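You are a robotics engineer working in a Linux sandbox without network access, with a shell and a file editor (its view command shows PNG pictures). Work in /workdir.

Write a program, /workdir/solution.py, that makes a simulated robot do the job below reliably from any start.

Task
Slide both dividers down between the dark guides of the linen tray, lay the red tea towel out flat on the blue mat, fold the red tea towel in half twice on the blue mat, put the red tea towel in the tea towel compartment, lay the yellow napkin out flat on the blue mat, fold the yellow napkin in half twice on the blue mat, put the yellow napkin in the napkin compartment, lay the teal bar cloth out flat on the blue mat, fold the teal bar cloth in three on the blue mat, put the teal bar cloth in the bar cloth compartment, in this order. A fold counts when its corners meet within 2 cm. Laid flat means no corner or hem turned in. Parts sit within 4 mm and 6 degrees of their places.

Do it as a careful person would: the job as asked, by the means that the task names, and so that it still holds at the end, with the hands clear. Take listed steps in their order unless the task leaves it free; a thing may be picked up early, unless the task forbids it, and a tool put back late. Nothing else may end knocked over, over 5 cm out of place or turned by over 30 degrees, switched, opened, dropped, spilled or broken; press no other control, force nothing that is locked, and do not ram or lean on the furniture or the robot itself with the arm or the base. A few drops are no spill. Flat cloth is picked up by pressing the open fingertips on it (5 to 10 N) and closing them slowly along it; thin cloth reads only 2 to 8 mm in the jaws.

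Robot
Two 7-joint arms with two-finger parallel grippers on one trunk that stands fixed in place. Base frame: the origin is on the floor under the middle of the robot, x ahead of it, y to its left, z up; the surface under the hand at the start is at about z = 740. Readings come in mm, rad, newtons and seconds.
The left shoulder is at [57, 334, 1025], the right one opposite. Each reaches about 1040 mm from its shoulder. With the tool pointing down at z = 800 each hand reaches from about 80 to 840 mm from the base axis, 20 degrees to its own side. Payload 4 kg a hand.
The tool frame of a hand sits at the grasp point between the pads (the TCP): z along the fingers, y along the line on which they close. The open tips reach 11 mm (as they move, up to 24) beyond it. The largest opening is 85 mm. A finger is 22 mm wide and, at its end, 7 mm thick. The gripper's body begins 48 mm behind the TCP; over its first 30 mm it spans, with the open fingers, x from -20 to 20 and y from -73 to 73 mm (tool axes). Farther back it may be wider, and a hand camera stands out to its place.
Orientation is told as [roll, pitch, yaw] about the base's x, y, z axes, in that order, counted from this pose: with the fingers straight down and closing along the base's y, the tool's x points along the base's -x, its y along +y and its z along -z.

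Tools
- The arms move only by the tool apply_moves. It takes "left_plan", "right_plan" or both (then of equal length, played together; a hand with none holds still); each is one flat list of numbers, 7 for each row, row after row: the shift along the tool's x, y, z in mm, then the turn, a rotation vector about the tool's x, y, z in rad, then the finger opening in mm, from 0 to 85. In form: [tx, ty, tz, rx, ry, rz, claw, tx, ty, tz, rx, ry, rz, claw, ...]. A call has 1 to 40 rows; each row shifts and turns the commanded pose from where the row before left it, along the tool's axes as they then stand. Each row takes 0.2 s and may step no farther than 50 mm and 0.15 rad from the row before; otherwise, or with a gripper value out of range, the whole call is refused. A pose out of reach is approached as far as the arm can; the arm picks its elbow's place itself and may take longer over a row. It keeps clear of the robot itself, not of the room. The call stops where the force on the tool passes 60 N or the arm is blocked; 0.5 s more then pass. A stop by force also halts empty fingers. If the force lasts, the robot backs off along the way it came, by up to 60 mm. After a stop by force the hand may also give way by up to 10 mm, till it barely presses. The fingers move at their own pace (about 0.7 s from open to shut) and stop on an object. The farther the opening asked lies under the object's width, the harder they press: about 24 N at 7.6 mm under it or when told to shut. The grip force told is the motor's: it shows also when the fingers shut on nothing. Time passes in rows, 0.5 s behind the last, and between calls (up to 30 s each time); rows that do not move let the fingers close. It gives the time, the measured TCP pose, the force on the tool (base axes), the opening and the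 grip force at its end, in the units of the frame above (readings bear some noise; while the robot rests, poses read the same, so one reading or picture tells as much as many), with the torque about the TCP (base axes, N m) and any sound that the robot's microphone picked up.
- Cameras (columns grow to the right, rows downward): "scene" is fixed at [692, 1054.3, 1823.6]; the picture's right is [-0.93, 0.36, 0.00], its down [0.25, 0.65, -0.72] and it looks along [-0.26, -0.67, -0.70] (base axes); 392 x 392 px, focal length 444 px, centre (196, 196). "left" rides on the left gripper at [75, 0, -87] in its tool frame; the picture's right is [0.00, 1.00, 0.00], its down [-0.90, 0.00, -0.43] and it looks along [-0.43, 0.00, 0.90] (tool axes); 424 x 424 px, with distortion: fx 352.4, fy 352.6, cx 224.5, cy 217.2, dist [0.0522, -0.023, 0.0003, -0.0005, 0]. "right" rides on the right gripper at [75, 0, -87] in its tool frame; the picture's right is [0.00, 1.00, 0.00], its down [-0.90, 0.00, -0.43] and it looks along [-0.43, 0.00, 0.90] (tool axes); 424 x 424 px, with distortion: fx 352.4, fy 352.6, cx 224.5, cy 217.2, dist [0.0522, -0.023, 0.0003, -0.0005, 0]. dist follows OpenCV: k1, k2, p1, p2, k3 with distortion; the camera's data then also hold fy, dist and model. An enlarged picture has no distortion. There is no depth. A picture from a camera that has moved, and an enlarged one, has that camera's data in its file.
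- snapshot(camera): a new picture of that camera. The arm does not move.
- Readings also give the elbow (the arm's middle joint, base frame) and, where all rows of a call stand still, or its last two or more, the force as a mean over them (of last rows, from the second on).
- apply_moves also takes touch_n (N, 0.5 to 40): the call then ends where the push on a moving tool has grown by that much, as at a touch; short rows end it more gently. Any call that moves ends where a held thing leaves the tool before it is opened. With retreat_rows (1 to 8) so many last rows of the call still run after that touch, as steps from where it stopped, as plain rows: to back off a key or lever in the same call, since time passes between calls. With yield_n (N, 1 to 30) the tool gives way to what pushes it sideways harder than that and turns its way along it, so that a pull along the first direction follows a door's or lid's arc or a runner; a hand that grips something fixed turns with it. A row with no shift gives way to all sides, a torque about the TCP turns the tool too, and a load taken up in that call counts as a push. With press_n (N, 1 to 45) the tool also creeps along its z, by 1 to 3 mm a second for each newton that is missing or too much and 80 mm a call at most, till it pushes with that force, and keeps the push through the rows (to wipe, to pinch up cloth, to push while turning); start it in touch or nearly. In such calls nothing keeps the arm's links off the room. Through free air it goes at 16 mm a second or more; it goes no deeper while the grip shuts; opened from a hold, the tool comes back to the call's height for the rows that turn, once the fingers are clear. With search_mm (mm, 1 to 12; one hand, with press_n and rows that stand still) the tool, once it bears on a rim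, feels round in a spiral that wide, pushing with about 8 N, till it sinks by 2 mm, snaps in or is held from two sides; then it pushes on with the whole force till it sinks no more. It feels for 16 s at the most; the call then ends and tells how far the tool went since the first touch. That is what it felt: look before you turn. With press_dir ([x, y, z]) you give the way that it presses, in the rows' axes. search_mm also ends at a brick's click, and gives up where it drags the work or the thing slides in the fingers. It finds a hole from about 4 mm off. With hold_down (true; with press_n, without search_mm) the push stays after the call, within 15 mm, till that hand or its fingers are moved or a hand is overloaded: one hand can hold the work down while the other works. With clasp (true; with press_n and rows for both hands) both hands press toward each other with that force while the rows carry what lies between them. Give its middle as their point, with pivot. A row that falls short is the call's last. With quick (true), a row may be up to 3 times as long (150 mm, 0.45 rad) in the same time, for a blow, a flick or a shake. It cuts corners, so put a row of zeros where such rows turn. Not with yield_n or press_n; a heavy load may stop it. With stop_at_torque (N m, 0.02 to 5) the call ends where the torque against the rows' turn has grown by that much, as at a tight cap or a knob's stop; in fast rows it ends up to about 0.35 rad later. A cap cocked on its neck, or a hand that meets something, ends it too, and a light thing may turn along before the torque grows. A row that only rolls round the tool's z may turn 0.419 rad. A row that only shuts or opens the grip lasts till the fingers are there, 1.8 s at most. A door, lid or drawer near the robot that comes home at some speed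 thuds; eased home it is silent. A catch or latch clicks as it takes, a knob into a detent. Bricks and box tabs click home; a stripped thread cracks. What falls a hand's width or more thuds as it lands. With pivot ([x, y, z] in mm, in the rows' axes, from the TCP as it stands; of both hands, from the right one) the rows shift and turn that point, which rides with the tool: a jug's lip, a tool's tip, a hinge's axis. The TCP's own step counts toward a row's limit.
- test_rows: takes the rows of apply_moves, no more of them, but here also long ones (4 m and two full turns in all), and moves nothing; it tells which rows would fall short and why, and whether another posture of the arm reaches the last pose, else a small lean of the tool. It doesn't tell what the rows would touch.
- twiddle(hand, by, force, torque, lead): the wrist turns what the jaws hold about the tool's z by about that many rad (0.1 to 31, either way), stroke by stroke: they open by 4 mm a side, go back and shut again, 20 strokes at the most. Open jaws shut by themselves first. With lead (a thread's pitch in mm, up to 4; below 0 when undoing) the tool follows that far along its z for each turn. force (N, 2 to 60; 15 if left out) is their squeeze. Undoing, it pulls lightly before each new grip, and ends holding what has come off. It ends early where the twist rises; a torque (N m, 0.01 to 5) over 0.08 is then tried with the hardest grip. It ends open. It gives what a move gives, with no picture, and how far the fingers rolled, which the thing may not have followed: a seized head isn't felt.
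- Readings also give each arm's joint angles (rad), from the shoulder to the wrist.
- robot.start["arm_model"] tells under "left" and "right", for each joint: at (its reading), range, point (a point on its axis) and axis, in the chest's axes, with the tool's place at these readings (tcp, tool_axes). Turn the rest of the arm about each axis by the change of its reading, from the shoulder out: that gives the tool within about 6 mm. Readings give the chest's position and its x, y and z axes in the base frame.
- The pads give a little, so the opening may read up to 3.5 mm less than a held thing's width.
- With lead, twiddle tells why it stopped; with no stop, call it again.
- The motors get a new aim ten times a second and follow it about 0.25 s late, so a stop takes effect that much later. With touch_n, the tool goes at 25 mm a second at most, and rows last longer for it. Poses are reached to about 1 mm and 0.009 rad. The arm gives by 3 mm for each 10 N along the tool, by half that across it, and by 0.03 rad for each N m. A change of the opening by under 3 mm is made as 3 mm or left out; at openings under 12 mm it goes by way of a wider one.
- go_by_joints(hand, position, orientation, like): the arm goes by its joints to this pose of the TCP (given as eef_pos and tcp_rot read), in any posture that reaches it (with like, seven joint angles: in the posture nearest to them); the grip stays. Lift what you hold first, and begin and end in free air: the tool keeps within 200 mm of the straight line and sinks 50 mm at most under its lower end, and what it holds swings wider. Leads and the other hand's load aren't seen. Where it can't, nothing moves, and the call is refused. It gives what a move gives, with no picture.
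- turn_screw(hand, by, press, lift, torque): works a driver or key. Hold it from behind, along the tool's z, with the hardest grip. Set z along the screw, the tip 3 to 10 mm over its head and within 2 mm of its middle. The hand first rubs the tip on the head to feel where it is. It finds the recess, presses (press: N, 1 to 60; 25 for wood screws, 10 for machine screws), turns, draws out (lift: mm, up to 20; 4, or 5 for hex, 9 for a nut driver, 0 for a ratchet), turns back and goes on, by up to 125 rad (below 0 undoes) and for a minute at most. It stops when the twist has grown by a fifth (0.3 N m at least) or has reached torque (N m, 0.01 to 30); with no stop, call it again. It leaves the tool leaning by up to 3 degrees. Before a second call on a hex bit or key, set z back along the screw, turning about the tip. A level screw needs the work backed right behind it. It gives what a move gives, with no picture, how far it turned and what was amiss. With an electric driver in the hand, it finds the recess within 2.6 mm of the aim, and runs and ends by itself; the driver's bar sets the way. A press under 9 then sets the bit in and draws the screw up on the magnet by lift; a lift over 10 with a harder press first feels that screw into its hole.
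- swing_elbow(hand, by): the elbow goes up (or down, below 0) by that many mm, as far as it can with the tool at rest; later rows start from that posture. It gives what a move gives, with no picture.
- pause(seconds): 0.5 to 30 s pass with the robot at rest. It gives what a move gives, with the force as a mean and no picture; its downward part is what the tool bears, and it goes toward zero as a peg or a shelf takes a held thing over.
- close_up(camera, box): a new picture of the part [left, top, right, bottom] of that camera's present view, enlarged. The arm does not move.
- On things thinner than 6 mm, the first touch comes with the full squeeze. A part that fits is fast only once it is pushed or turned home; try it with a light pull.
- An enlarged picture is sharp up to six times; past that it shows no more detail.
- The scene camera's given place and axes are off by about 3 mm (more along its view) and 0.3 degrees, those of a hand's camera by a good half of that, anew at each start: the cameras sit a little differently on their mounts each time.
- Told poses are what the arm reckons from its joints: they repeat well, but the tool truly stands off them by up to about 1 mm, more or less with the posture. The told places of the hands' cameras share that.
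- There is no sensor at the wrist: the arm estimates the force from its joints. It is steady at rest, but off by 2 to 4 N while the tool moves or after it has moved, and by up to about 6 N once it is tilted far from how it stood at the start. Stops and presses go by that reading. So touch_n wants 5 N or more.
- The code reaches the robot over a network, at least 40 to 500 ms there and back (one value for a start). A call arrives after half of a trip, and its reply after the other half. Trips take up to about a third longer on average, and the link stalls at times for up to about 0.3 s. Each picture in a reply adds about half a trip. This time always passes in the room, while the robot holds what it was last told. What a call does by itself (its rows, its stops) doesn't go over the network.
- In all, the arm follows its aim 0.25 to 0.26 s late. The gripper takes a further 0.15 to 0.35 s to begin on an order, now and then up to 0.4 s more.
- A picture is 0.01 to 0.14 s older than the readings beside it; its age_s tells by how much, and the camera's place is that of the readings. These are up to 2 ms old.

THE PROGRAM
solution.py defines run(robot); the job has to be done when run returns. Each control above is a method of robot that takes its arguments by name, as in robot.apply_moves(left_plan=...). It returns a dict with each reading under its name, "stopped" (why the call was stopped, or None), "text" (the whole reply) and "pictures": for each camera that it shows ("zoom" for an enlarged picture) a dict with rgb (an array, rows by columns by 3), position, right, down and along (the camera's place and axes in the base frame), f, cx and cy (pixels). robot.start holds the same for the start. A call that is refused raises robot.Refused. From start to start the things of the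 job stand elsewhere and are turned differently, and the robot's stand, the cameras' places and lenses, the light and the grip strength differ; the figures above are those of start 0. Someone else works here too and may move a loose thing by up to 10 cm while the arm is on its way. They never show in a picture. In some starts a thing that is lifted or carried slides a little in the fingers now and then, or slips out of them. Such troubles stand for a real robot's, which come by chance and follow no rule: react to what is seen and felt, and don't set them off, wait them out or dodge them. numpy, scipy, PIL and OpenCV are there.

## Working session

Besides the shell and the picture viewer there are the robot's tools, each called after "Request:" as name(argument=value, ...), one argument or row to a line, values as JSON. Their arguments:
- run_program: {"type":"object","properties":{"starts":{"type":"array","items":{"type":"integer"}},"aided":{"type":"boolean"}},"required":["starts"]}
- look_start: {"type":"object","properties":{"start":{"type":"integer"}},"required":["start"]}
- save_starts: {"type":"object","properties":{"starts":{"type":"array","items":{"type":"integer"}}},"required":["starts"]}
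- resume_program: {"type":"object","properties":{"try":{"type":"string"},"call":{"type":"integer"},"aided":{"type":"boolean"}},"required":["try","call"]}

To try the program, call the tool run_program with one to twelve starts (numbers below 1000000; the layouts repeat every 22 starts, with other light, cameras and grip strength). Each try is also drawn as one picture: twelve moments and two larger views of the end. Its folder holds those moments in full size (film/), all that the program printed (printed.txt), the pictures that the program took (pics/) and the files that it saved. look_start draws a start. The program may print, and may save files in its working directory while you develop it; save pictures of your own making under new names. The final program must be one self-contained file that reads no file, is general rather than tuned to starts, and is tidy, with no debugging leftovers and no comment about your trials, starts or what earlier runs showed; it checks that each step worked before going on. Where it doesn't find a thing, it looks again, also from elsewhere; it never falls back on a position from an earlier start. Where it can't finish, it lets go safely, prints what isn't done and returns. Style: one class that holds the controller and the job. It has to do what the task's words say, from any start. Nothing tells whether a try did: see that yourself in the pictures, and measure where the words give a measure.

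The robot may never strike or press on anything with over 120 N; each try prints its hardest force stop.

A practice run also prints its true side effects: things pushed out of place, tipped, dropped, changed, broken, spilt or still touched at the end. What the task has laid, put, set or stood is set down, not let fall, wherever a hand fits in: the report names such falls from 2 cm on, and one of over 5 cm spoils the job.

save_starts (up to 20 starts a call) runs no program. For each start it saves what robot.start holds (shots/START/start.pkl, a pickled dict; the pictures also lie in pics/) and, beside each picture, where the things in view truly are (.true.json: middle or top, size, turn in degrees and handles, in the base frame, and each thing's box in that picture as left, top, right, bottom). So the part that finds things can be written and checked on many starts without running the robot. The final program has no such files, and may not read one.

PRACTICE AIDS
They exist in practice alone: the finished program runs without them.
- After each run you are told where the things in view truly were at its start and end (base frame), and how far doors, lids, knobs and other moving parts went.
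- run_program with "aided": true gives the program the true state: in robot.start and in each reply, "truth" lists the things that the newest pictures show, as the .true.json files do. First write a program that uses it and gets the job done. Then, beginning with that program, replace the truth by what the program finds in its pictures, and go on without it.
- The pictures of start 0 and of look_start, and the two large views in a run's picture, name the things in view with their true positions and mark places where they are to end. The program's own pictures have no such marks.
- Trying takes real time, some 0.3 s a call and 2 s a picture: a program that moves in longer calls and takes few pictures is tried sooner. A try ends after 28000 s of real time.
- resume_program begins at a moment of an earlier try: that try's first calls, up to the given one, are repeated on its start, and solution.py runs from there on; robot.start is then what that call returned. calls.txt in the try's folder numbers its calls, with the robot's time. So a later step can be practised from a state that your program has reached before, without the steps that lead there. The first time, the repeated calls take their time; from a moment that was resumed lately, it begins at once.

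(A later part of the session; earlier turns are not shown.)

```bash
cd /workdir; cat dev/p1_head.py dev/p2_core.py
```

```text
"""Fit the dividers into the linen tray, then spread, fold and put away three cloths.

Lengths are in mm and angles in rad, in the base frame.  A pose is the vector
[x, y, z, yaw, lean_x, lean_y]: the place of the shut fingertips, the turn about the vertical
(not wrapped, as the wrist cannot pass its stop) and the way in which the wrist leans over.
"""
import itertools
import time

import cv2
import numpy as np
from scipy import ndimage, optimize
from scipy.spatial.transform import Rotation

HANDS = ("left", "right")
SIDE = {"left": 1, "right": -1}
OTHER = {"left": "right", "right": "left"}
SHOULDER = {"left": np.array([58., 334., 1025.]), "right": np.array([58., -334., 1025.])}
UPPER_ARM, FOREARM, HAND = 421.0, 314.0, 334.0
REACH = (270.0, 715.0)      # shoulder to wrist, with a margin
TIP = 24.5                  # shut fingertips beyond the TCP
CAMERA = np.array([75., 0., -87. - TIP])    # from the fingertips, along the tool's axes
DOWN = np.diag([-1., 1., -1.])
AHEAD, LEFTWARD = np.eye(2)
OUTWARD = 1.5 * np.pi       # yaw (times SIDE) with the camera on the hand's own side
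# Balls that cover a hand: x, y, z from the fingertips along the tool's axes, and the radius.
HAND_BALLS = np.array([[0, 24, -10, 14], [0, -24, -10, 14], [0, 36, -50, 20], [0, -36, -50, 20], [0, 40, -85, 28],
                       [0, -40, -85, 28], [0, 0, -120, 55], [62, 0, -130, 35], [40, 20, -190, 38], [40, -20, -190, 38],
                       [0, 0, -190, 52], [0, 0, -255, 50], [0, 0, -HAND, 55]], float)
# Places on the fingers, opened by 38 mm, that must pass a hanging corner freely.
JAWS = np.array([(x, way * y, z) for way in (1, -1) for x in (-11, 3) for y, z in ((19, 0), (26, 0), (19, -18), (19, -36), (36, -50))], float)
NEAR_TIP = np.array(list(itertools.product((-3, 0, 3), (-3, 0, 3), (3, 8))), float)
ARM_RADII = np.r_[HAND_BALLS[:, 3], [55.] * 4]

MAT_SIZE = np.array([360., 480.])
MAT_TINT = np.array([-0.27, 0.245])
TRAY = np.array([493., 296., 48.])
INSIDE = np.array([477., 280.])
DIVIDER = np.array([277., 6., 40.])
SLOTS = (60.5, -120.5)      # along the tray, from its middle
# Height of the middle, pitch and roll of a divider that rests on the tray's floor, on a rim, or on the guides.
LIES = [(height + 20 * ends, 0.16 * way, roll) for height, roll in ((28, 0), (11, np.pi / 2))
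        for ends, way in ((0, 0), (0.7, 1), (0.7, -1), (1, 1), (1, -1), (2, 0))]
INSET = 50.0                # from a folded cloth's open side to where its end is held
PATIENCE = 25000.0          # s by the clock, after which no cloth is begun anew
# Crinkles may shorten the side of a flat cloth by so much.  A compartment is a stretch along the tray.
# A cloth is due when that share of the patience is spent.
CLOTHS = {
    "red": dict(name="red tea towel", size=(412., 273.), thickness=2., crinkle=10., leaves=4, compartment=(63.5, 238.5), due=0.1),
    "yellow": dict(name="yellow napkin", size=(275., 275.), thickness=2., crinkle=12., leaves=4, compartment=(-117.5, 57.5), due=0.62),
    "teal": dict(name="teal bar cloth", size=(247., 247.), thickness=5., crinkle=13., leaves=3, compartment=(-238.5, -123.5), due=0.8),
}


# ---------------------------------------------------------------------- geometry

def unit(v):
    v = np.asarray(v, float)
    return v / max(np.linalg.norm(v), 1e-9)


def cross(a, b):
    return a[..., 0] * b[..., 1] - a[..., 1] * b[..., 0]


def normal(v):
    return np.array([-v[1], v[0]])


def heading(angle):
    return np.array([np.cos(angle), np.sin(angle)])


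def bearing(v):
    return np.arctan2(v[1], v[0])


def wrapped(angle, period=2 * np.pi):
    return (angle + period / 2) % period - period / 2


def depth_in(polygon, point):
    """How far a point lies inside a polygon; below zero outside it."""
    return cv2.pointPolygonTest(polygon.astype(np.float32), tuple(map(float, point)), True)


def pose_at(xy, z, yaw, lean=(0., 0.)):
    return np.array([xy[0], xy[1], z, yaw, lean[0], lean[1]], float)


def spun(vectors, angle):
    """Vectors turned about the vertical."""
    return Rotation.from_rotvec([0, 0, angle]).apply(vectors)


def tilted(pose, angle):
    """A pose turned about the y axis through its fingertips, with its top forward."""
    turn = Rotation.from_rotvec([0, angle, 0]) * Rotation.from_rotvec([-pose[5], pose[4], 0])
    up, (_, _, z, w) = turn.apply([0, 0, 1]), turn.as_quat()
    return pose_at(pose, pose[2], pose[3] + 2 * np.arctan(z / w), unit(up[:2]) * np.arccos(min(up[2], 1)))


def at_height(pose, z):
    return pose_at(pose, z, pose[3], pose[4:])


def shifted(pose, by):
    return pose + np.r_[by, np.zeros(6 - len(by))]


def axes_of(pose):
    c, s = np.cos(pose[3]), np.sin(pose[3])
    return cv2.Rodrigues(np.array([-pose[5], pose[4], 0.]))[0] @ np.array([[-c, -s, 0], [-s, c, 0], [0, 0, -1.]])


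def wrist_of(hand, pose):
    """The wrist's place as seen from the shoulder."""
    return pose[:3] - HAND * axes_of(pose)[:, 2] - SHOULDER[hand]


def wrist_room(hand, pose):
    """How far the hand may still turn before the last joint meets its stop."""
    turn = SIDE[hand] * (pose[3] - bearing(wrist_of(hand, pose)))
    return min(turn, 2 * np.pi - turn)


def yaws_across(hand, xy, across):
    """The yaws at which a hand's fingers close along a direction, the one with most room first."""
    middle = bearing(np.asarray(xy) - SHOULDER[hand][:2]) + SIDE[hand] * np.pi
    best = middle + wrapped(bearing(across) - np.pi / 2 - middle, np.pi)
    return best, best - np.copysign(np.pi, best - middle)


def arm_of(hand, pose):
    """The middles of the balls that cover an arm, and by how many mm the pose overtaxes it."""
    axes = axes_of(pose)
    balls = pose[:3] + HAND_BALLS[:, :3] @ axes.T
    span = np.linalg.norm(balls[-1] - SHOULDER[hand])
    toward = (balls[-1] - SHOULDER[hand]) / span
    along = min((span ** 2 + UPPER_ARM ** 2 - FOREARM ** 2) / (2 * span), UPPER_ARM)
    elbow = SHOULDER[hand] + along * toward + np.sqrt(UPPER_ARM ** 2 - along ** 2) * unit([0, 0, 1] - toward[2] * toward)
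    bend = np.arccos(np.clip(unit(balls[-1] - elbow) @ axes[:, 2], -1, 1))
    forearm = balls[-1] + np.outer([0.25, 0.5, 0.75, 1], elbow - balls[-1])
    return np.vstack([balls, forearm]), [REACH[0] - span, span - REACH[1], 200 * (bend - 1.92)]


def gap_between(first, second):
    return (np.linalg.norm(first[:, None] - second, axis=2) - ARM_RADII[:, None] - ARM_RADII).min()


def faults(poses, gap=12.0):
    """By how many mm poses are out of reach, or bring the two arms too close together."""
    arms = [arm_of(hand, pose) for hand, pose in poses.items()]
    excess = [value for _, strains in arms for value in strains]
    if len(arms) == 2:
        excess.append(gap - gap_between(arms[0][0], arms[1][0]))
    return np.maximum(excess, 0)


def tip_rise(opening):
    """How far the fingertips draw back as they open."""
    return 57 * (1 - np.sqrt(1 - (opening / 114 - 0.1) ** 2))


def eased(poses, rocking=1.0):
    """The poses, leaning as little as frees them of faults, and the cost of it (inf if nothing does).

    `rocking` weighs a lean that lifts one fingertip above the other."""
    def leaning(x):
        return {hand: pose + np.r_[0, 0, 0, 0, a * heading(pose[3]) + b / rocking * normal(heading(pose[3]))]
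                for (hand, pose), (a, b) in zip(poses.items(), x.reshape(-1, 2))}

    x = np.zeros(2 * len(poses))
    if faults(poses).max() > 0:
        x = optimize.least_squares(lambda x: np.r_[x, faults(leaning(x)) / 2], x, max_nfev=25, xtol=1e-3, ftol=1e-3).x
    leant = leaning(x)
    room = min(wrist_room(hand, pose) for hand, pose in leant.items())
    if faults(leant).max() > 4 or room < 0.05 or np.abs(x).max() > (0.42 if rocking > 10 else 0.9):
        return leant, np.inf
    return leant, x @ x + max(0, 0.4 - room)


def eased_way(stations):
    """Ease each (poses, rocking) of a way; gives the poses and the summed cost."""
    way, total = [], 0.0
    for poses, rocking in stations:
        poses, cost = eased(poses, rocking)
        way.append(poses)
        total += cost * (4 if rocking > 10 else 1)
        if total == np.inf:
            break
    return way, total


def best_way(drafts, tries=4):
    """Of drafts (stations, price), the eased way that costs least, and its cost."""
    rough = [price + sum(faults(poses).sum() for poses, _ in stations[::2] + stations[-1:]) / 400 for stations, price in drafts]
    best = None, np.inf
    for index in np.argsort(rough):
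        stations, price = drafts[index]
        if tries and price < best[1] - 0.05 and min(wrist_room(h, p) for poses, _ in stations for h, p in poses.items()) > 0:
            way, cost = eased_way(stations)
            best = min(best, (way, cost + price), key=lambda option: option[1])
            tries -= 1
    return best


# ---------------------------------------------------------------------- pictures

def project(pic, points):
    """Pixels of points in the base frame."""
    d = np.asarray(points, float) - pic["position"]
    depth = np.maximum(d @ pic["along"], 1.0)
    x, y = d @ pic["right"] / depth, d @ pic["down"] / depth
    if "dist" in pic:
        k1, k2, p1, p2, k3 = pic["dist"]
        r2 = np.minimum(x * x + y * y, 1.5)
        gain = 1 + r2 * (k1 + r2 * (k2 + r2 * k3))
        x, y = x * gain + 2 * p1 * x * y + p2 * (r2 + 2 * x * x), y * gain + p1 * (r2 + 2 * y * y) + 2 * p2 * x * y
    return np.stack([pic["cx"] + pic["f"] * x, pic["cy"] + pic.get("fy", pic["f"]) * y], -1)


def sample(pic, xy, z):
    """Tint and brightness at a 2-D array of places on a level, and where these are in view."""
    pixels = project(pic, np.dstack([xy, np.broadcast_to(z, xy.shape[:2])])).astype(np.float32) - 0.5
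    seen = cv2.remap(pic["clear"], pixels, None, cv2.INTER_NEAREST) > 0
    return cv2.remap(pic["tint"], pixels, None, cv2.INTER_LINEAR), seen


def grid(middle, half, step=1.0):
    spans = [m + np.arange(-h, h, step) for m, h in zip(middle, np.broadcast_to(half, 2))]
    return np.dstack(np.meshgrid(*spans, indexing="ij"))


def logs_of(rgb):
    """Log red/green, log blue/green and log brightness."""
    level = np.log(cv2.GaussianBlur(rgb.astype(np.float32), (0, 0), 0.7) + 4)
    return np.dstack([level[..., [0, 2]] - level[..., 1:2], level[..., 1]])


def grey_of(rgb):
    """What a camera makes of the table's grey, judged by the table and the mat."""
    logs = logs_of(rgb)
    lit, grey = logs[logs[..., 2] > np.log(35), :2], np.array([0.07, -0.06])
    for spread in (0.13, 0.06, 0.04):
        near = np.concatenate([t[np.abs(t - grey).max(1) < spread] for t in (lit, lit - MAT_TINT)])
        if len(near) > 500:
            grey = np.median(near, 0)
    return grey


def tint_of(rgb, grey=None):
    return logs_of(rgb) - np.r_[grey_of(rgb) if grey is None else grey, 0].astype(np.float32)


def colour_masks(tint, colour):
    """Where a colour may be, and where it surely is."""
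    red, blue = tint[..., 0], tint[..., 1]
    if colour == "blue":
        near = np.abs(tint[..., :2] - MAT_TINT).max(-1)
        return near < 0.12, near < 0.05
    if colour == "bamboo":
        maybe = (blue < -0.22) & (red < -0.85 * blue) & (red > -0.33 * blue)
        return maybe, maybe & (blue > -0.7)
    if colour == "teal":
        return (red < -0.2) & (blue < 0.02 - 0.25 * red) & (blue > -0.2), (red < -0.45) & (np.abs(blue) < 0.15)
    if colour == "yellow":
        return (blue < -0.2) & (red > 0.02) & (red < -0.75 * blue), (blue < -0.8) & (red < -0.4 * blue) & (red > 0)
    maybe = (blue > -0.16 - 0.15 * red) & (blue < -0.045 + 0.35 * np.maximum(red - 0.03, 0)) & (red > -0.02)
    return maybe, (red > 0.6) & (blue > -0.25)


def unlike_bamboo(tint, colour):
    """Where a cloth may be that lies on bamboo or on the mat, with its pale parts and its sheen."""
    red, blue, light = np.moveaxis(tint, 2, 0)
    if colour == "red":
        return (blue > -0.125 - 0.1 * np.maximum(red - 0.3, 0)) & (red > -0.12) & ((light > np.median(light) - 0.4) | (red > 0.5))
    return (blue < -0.3) & (red < 0.08 - 0.26 * blue) if colour == "yellow" else red < -0.13


def distance_to(mask):
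    return cv2.distanceTransform((~mask).astype(np.uint8), cv2.DIST_L2, 5)


def main_part(mask, votes):
    """The joined part of a mask that holds most of the votes, with its holes filled."""
    labels, count = ndimage.label(mask)
    return ndimage.binary_fill_holes(labels == 1 + np.bincount(labels[votes], minlength=count + 2)[1:].argmax())


def patch_of(pic, colour, places, z):
    """The main patch of a colour on a grid of places (None without one), and the grid's seen part."""
    tint, seen = sample(pic, places, z)
    maybe, sure = colour_masks(tint, colour)
    step = np.linalg.norm(places[1, 0] - places[0, 0])
    kernel = np.ones((3, 3), np.uint8)
    sure &= seen
    maybe &= seen & (distance_to(sure) * step < 24)
    maybe = cv2.morphologyEx(cv2.morphologyEx(maybe.astype(np.uint8), cv2.MORPH_OPEN, kernel), cv2.MORPH_CLOSE, kernel)
    patch = main_part(maybe, sure)
    return (patch if (patch & sure).sum() * step ** 2 > 300 else None), seen


def outline_of(mask, places):
    """A patch's outline, anticlockwise, at steps of 1 mm."""
    contour = max(cv2.findContours(mask.astype(np.uint8), cv2.RETR_EXTERNAL, cv2.CHAIN_APPROX_NONE)[0], key=len)[:, 0]
    points = ndimage.gaussian_filter1d(places[contour[:, 1], contour[:, 0]], 1.0, axis=0, mode="wrap")
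    if cross(points, np.roll(points, -1, 0)).sum() < 0:
        points = points[::-1]
    points = np.vstack([points, points[:1]])
    run = np.r_[0, np.cumsum(np.linalg.norm(np.diff(points, axis=0), axis=1))]
    steps = np.arange(0, run[-1], 1.0)
    return np.c_[np.interp(steps, run, points[:, 0]), np.interp(steps, run, points[:, 1])]


def lifted(pic, xy, z, height):
    """The place at another height on the line of sight to a place."""
    eye = pic["position"]
    return eye[:2] + (xy - eye[:2]) * (eye[2] - height) / (eye[2] - z)


def quad_of(outline):
    """The four corners, anticlockwise, of the straight-sided figure that fits an outline, and the worst misfit."""
    quad = cv2.boxPoints(cv2.minAreaRect(outline.astype(np.float32))).astype(float)
    if cross(quad[1] - quad[0], quad[2] - quad[1]) < 0:
        quad = quad[::-1]
    for _ in range(2):
        sides = np.roll(quad, -1, 0) - quad
        off = np.array([cross(unit(side), outline - start) for start, side in zip(quad, sides)])
        lines = []
        for k in range(4):
            points = outline[np.abs(off).argmin(0) == k]
            if len(points) < 10:
                return quad, np.inf
            lines.append(cv2.fitLine(points.astype(np.float32), cv2.DIST_L1, 0, 0.01, 0.01).ravel().astype(float))
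        quad = np.array([a[2:] + a[:2] * cross(b[2:] - a[2:], b[:2]) / cross(a[:2], b[:2])
                         for a, b in zip(np.roll(lines, 1, 0), lines)])
    return quad, np.abs(off).min(0).max()


def excess_of(outline, size):
    """By how much the sides of the rectangle round an outline differ from a size."""
< truncated lines 343-516 >
...options)
            if self.reading["stopped"] or "out of reach" in self.reading["text"]:
                return False
        return True

    def path_through(self, stations, step=44.0):
        """Evenly paced rows from where the hands are, straight from station to station."""
        path = [self.poses(stations[0])]
        for station in stations:
            last = path[-1]
            count = 1
            for hand, pose in station.items():
                change, twist = pose - last[hand], 1 + 0.17 * max(pose[4:] @ pose[4:], last[hand][4:] @ last[hand][4:])
                count = max(count, int(np.ceil(max(np.linalg.norm(change[:3]) / step, twist * np.linalg.norm(change[3:]) / 0.135))))
            path += [{hand: last[hand] + (station[hand] - last[hand]) * (k + 1) / count for hand in station} for k in range(count)]
        return path[1:]

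    def move(self, *stations, grip=None, step=44.0, **options):
        return self.play(self.path_through(stations, step), grip, **options)

    def nudge(self, hands, by, **options):
        return self.move({hand: shifted(self.pose(hand), by) for hand in hands}, **options)

    def set_fingers(self, hands, *openings, **options):
        self.play([self.poses(hands)] * len(openings), openings, **options)

    def slide(self, hand, spot, across, by):
        """Slide a flat thing along the table under a hand's open fingertips."""
        pose = eased({hand: pose_at(spot, self.level + 70, yaws_across(hand, spot, across)[0])}, 20)[0][hand]
        if not self.travel({hand: pose}, 60):
            return
        self.move({hand: at_height(pose, self.level + 30)})
        self.move({hand: at_height(pose, self.level + 3 - tip_rise(60))}, step=5, touch_n=8)
        self.set_fingers([hand], *[60] * 6, press_n=7)
        self.nudge([hand], by, step=12, press_n=7)
        self.nudge([hand], [0, 0, 60], step=30)

    def rest_pose(self, hand):
        return pose_at((400, SIDE[hand] * 400 + SIDE[hand] * max(0, SIDE[hand] * self.mat[1])), self.level + 300, SIDE[hand] * OUTWARD)

    def route(self, goals):
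        """Rows to the goals, clear of the table's things and of each other; a hand with no goal makes way."""
        safe = self.level + 95
        now = self.poses()
        rest = {hand: self.rest_pose(hand) for hand in HANDS}
        raised = {hand: at_height(pose, max(pose[2], safe)) for hand, pose in now.items()}

        def parted(poses):
            apart = 30 * unit(poses["left"][:2] - poses["right"][:2]) + [0, 110]
            return {hand: shifted(pose, SIDE[hand] * apart) for hand, pose in poses.items()}

        options = []
        for end in [dict(raised, **goals), dict(rest, **goals)] if len(goals) == 1 else [goals]:
            over = {hand: at_height(pose, max(pose[2], safe)) for hand, pose in end.items()}
            for detour in ([], [parted(raised)], [parted(over)], [parted(raised), parted(over)], [parted(raised), rest, parted(over)]):
                stations = [raised] + detour + [over, end]
                kept = [s for s, last in zip(stations, [now] + stations) if max(np.abs(s[h] - last[h]).max() for h in HANDS) > 0.01]
                path = self.path_through(kept or [now])
                excess = np.array([faults(poses, 45) for poses in path])
                risk = (excess[:, -1] ** 2).sum() / 150 + np.maximum(excess[:, :-1] - 15, 0).sum() / 30
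                options.append((risk + len(path), path))
                if risk < 1:
                    break
        return min(options, key=lambda option: option[0])[1]

    def travel(self, goals, grip=None):
        """Take the hands to their goals, by way of their rest poses if need be.  True once they are there."""
        if grip is not None:
            self.grip.update(dict.fromkeys(goals, grip))
        for again in (False, True):
            if again:
                self.nudge(HANDS, [0, 0, 20])
                for hand in HANDS:
                    self.move({hand: shifted(self.pose(hand), [0, SIDE[hand] * 120])})
                self.move({hand: self.rest_pose(hand) for hand in HANDS})
            path = self.route(goals)
            if not self.play(path) and not self.reading["stopped"]:
                self.move(path[-1])
            if all(np.linalg.norm(self.pose(hand)[:3] - goal[:3]) < 5 for hand, goal in goals.items()):
                return True
        return False

    def go_by_joints(self, hand, pose, like):
        axes = axes_of(pose)
        self.reading = self.robot.go_by_joints(hand=hand, position=(pose[:3] - TIP * axes[:, 2]).tolist(),
                                               orientation=Rotation.from_matrix(axes @ DOWN).as_euler("xyz").tolist(), like=list(like))

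    def take_posture(self, hand):
        """Bring an arm to its own side, elbow up, with the wrist well clear of its stops."""
        self.go_by_joints(hand, self.rest_pose(hand), [-0.2, 0.2, 0., 1.55, 0., 1.4, -1.57])

    def unwind(self):
        """Put right an arm that has wound itself round, by way of a pose with shoulder and wrist straight."""
        for hand in HANDS:
            if np.abs(self.reading[hand + "_joint angles"][0:5:2]).max() > 1.6:
                self.travel({hand: self.rest_pose(hand) for hand in HANDS}, 85)
                tips = SHOULDER[hand] + [(FOREARM + HAND) * np.sin(2.2), 0, UPPER_ARM + (FOREARM + HAND) * np.cos(2.2)]
                straight = pose_at(tips, tips[2], SIDE[hand] * OUTWARD, (2.2 - np.pi, 0))
                self.move({hand: straight})
                self.go_by_joints(hand, straight, [0., 0., 0., 2.2, 0., 0., -1.57])
                self.take_posture(hand)

    # ------------------------------------------------------------------ seeing

    def develop(self, pic, camera):
        """A picture with its tints, its part that no finger hides, and its camera's true place."""
        pic = dict(pic, camera=camera, tint=tint_of(pic["rgb"], self.grey.get(camera)), clear=np.ones(pic["rgb"].shape[:2], np.uint8))
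        pic["clear"][[0, -1]] = pic["clear"][:, [0, -1]] = 0
        if camera in HANDS:
            pose = self.pose(camera)
            for way in (1, -1):
                pad = self.width(camera) / 2 - 2
                finger = [(x, way * y, z) for x in (-14, 14) for y, z in ((pad, 0), (pad + 16, 0), (pad, -45), (pad + 45, -50))]
                pixels = project(pic, pose[:3] + np.array(finger) @ axes_of(pose).T)
                cv2.fillConvexPoly(pic["clear"], cv2.convexHull(np.round(pixels).astype(np.int32)), 0)
            pic = self.remounted(pic, self.mount[camera])
        return pic

    @staticmethod
    def remounted(pic, error):
        axes = np.array([pic["right"], pic["down"], pic["along"]]).T
        right, down, along = (axes @ Rotation.from_rotvec(error[3:] / 1000).as_matrix()).T
        return dict(pic, position=pic["position"] + axes @ error[:3], right=right, down=down, along=along)

    def picture(self, camera):
        return self.develop(self.robot.snapshot(camera=camera)["pictures"][camera], camera)

    def close_up(self, hand, point, half):
        """An enlarged picture that reaches `half` a width round a point."""
        pic = self.picture(hand)
        reach = half * pic["f"] / np.linalg.norm(pic["position"] - point)
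        middle = np.clip(project(pic, point), reach, len(pic["rgb"]) - 1 - reach)
        box = [int(edge) for edge in np.r_[middle - reach, middle + reach]]
        return self.develop(self.robot.close_up(camera=hand, box=box)["pictures"]["zoom"], hand)

    def view_poses(self, hands, middle, apart=130.0, height=330.0):
        """Poses high over a place, from which each camera looks in from its hand's own side."""
        return eased({hand: pose_at(middle + [0, SIDE[hand] * apart], self.level + height, SIDE[hand] * OUTWARD) for hand in hands})[0]

    def mat_rim(self, pic, reach):
        """Points of the mat's rim in a picture, as lines of sight in the camera's axes, and their sides."""
        sights, sides = [], []
        across = np.arange(-reach, reach + 0.1, 0.25)
        for side in range(4):
            out = heading(self.mat_turn + side * np.pi / 2)
            depth, length = MAT_SIZE[side % 2] / 2, MAT_SIZE[1 - side % 2] / 2
            feet = self.mat + depth * out + np.arange(10 - length, length - 9, 8)[:, None] * normal(out)
            tint, seen = sample(pic, feet[:, None] + across[:, None] * out, self.level)
            blue = tint[..., :2] @ MAT_TINT / (MAT_TINT @ MAT_TINT)
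            odd = np.abs(cross(tint[..., :2], unit(MAT_TINT))).max(1)
            inner, outer = blue[:, :8].mean(1), blue[:, -8:].mean(1)
            good = seen.all(1) & (np.abs(inner - 1) < 0.2) & (np.abs(outer) < 0.2) & (odd < 0.08)
            share = (blue > (inner * 0.55 + outer * 0.45)[:, None]).mean(1)
            rim = feet[good] + (2 * share[good, None] - 1) * reach * out
            rays = np.c_[rim, np.full(len(rim), self.level)] - pic["position"]
            sights.append(rays @ np.array([pic["right"], pic["down"], pic["along"]]).T)
            sides += [side] * len(rim)
        return np.vstack(sights), np.array(sides, int)

    def fit_mat(self, pics):
        """Fit the mat's place, and how each hand's camera sits on its mount, to the mat's rim."""
        for reach in (14, 5):
            rims = [self.mat_rim(self.remounted(pic, self.mount[pic["camera"]]), reach) for pic in pics]

            def misfit(x):
                errors = [x[3:4] / 3, x[4:] / np.tile([0.5] * 3 + [0.8] * 3, 2)]
                for pic, (sights, sides) in zip(pics, rims):
                    cam = self.remounted(pic, x[4:].reshape(2, 6)[HANDS.index(pic["camera"])])
                    rays = sights @ np.array([cam["right"], cam["down"], cam["along"]])
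                    out = heading(x[2] / 1000 + sides * np.pi / 2).T
                    from_outside = out @ (cam["position"][:2] - x[:2]) > MAT_SIZE[sides % 2] / 2
                    drop = self.level - 2 * from_outside - cam["position"][2]
                    points = cam["position"][:2] + rays[:, :2] * (drop / rays[:, 2])[:, None]
                    blur = x[3] * drop / 400
                    errors.append((((points - x[:2]) * out).sum(1) - MAT_SIZE[sides % 2] / 2 - blur) / 1.5)
                return np.concatenate(errors)

            if len(set(np.concatenate([sides for _, sides in rims]))) < 3:
                return False
            guess = np.r_[self.mat, self.mat_turn * 1000, 0, self.mount["left"], self.mount["right"]]
            x = optimize.least_squares(misfit, guess, loss="soft_l1").x
            self.mat, self.mat_turn = x[:2], x[2] / 1000
            self.mount = dict(zip(HANDS, x[4:].reshape(2, 6)))
        return True

    def feel_level(self):
        """Learn the mat's height by setting both hands' fingertips on it."""
        poses = {hand: pose_at(self.mat + [0, SIDE[hand] * 90], self.level + 25, SIDE[hand] * OUTWARD) for hand in HANDS}
        self.travel(poses, 20)
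        self.set_fingers(HANDS, *[20] * 14, press_n=8)
        pressed = [self.pose(hand)[2] for hand in HANDS if self.force(hand)[2] > 5]
        if pressed:
            self.level = min(pressed) + 0.5

    def find_mat(self):
        """Find the mat, and learn from it how the hands' cameras really sit and see colours."""
        places = grid((500, 0), (400, 800), 2.0)
        pics = [self.picture(camera) for camera in ("scene",) + HANDS]
        for _ in range(4):
            patches = [patch_of(pic, "blue", places, self.level)[0] for pic in pics]
            blue = np.any([np.zeros(places.shape[:2], bool)] + [p for p in patches if p is not None], 0)
            if blue.any():
                middle, size, turn = cv2.minAreaRect(places[blue].astype(np.float32))
                self.mat, self.mat_turn = np.array(middle), wrapped(np.radians(turn), np.pi / 2)
                if np.abs(np.sort(size) - MAT_SIZE).max() < 25:
                    break
            self.travel(self.view_poses(HANDS, self.mat))
            pics = [self.picture(hand) for hand in HANDS]
        else:
            raise RuntimeError("the blue mat is not to be seen")
        self.feel_level()
        pics = []
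        for x, y, height, yaw in ((130, 215, 105, 1.5), (40, 130, 285, 1.0), (-110, 225, 105, 0.5), (-40, 170, 285, 1.5)):
            poses = {hand: pose_at(self.mat + [x, SIDE[hand] * y], self.level + height, SIDE[hand] * yaw * np.pi) for hand in HANDS}
            self.travel(eased(poses)[0], 85)
            pics += [self.picture(hand) for hand in HANDS]
        if not self.fit_mat(pics):
            raise RuntimeError("the rim of the blue mat is not to be seen")
        self.grey = {pic["camera"]: grey_of(pic["rgb"]) for pic in pics[-2:]}

    def on_mat(self, points, margin=0.0):
        along = heading(self.mat_turn)
        return (np.abs((points - self.mat) @ np.c_[along, normal(along)]) < MAT_SIZE / 2 + margin).all(-1)

    def shape_in(self, pics, colour, middle):
        """A cloth's outline where all the pictures agree on it, or None."""
        places = grid(middle, 300)
        views = [(pic, *patch_of(pic, colour, places, self.level + 2)) for pic in pics]
        views = [view for view in views if view[1] is not None]
        if not views:
            return None
        seen = np.any([seen for _, _, seen in views], 0)
        mask = seen & np.all([patch | ~ndimage.binary_erosion(seen, iterations=3) for _, patch, seen in views], 0)
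        mask &= np.any([patch for _, patch, _ in views], 0)
        if mask.sum() < 1000:
            return None
        mask = main_part(mask, mask)
        seen[[0, -1]] = seen[:, [0, -1]] = False
        return dict(outline=outline_of(mask, places), area=mask.sum(), middle=places[mask].mean(0),
                    whole=not (mask & ndimage.binary_dilation(~seen, iterations=4)).any())

    def sightings(self, spotted):
        """Rough places of a thing: by the scene camera, then by looking the table over."""
        places = grid((560, self.mat[1]), (360, 680), 3.0)
        for spot in [None] + list(itertools.product((620, 380), (-60, 330, -400, 120, 560))):
            camera = "scene" if spot is None else HANDS[int(self.mat[1] + spot[1] < 0)]
            if spot is not None:
                self.travel(self.view_poses([camera], np.array([spot[0], self.mat[1] + spot[1]]), 40), 85)
            mask = spotted(self.picture(camera), places)
            if mask is not None:
                yield places[mask].mean(0)

    def look_at_mat(self, colour):
        """The shape of a cloth that lies on the mat, from both hands' cameras; None if it is not there."""
        middle = self.mat
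        for _ in range(2):
            self.travel(self.view_poses(HANDS, middle), 85)
            shape = self.shape_in([self.picture(hand) for hand in HANDS], colour, middle)
            if shape is None or not self.on_mat(shape["middle"]):
                return None
            if shape["whole"]:
                break
            middle = shape["middle"]
        return shape
```

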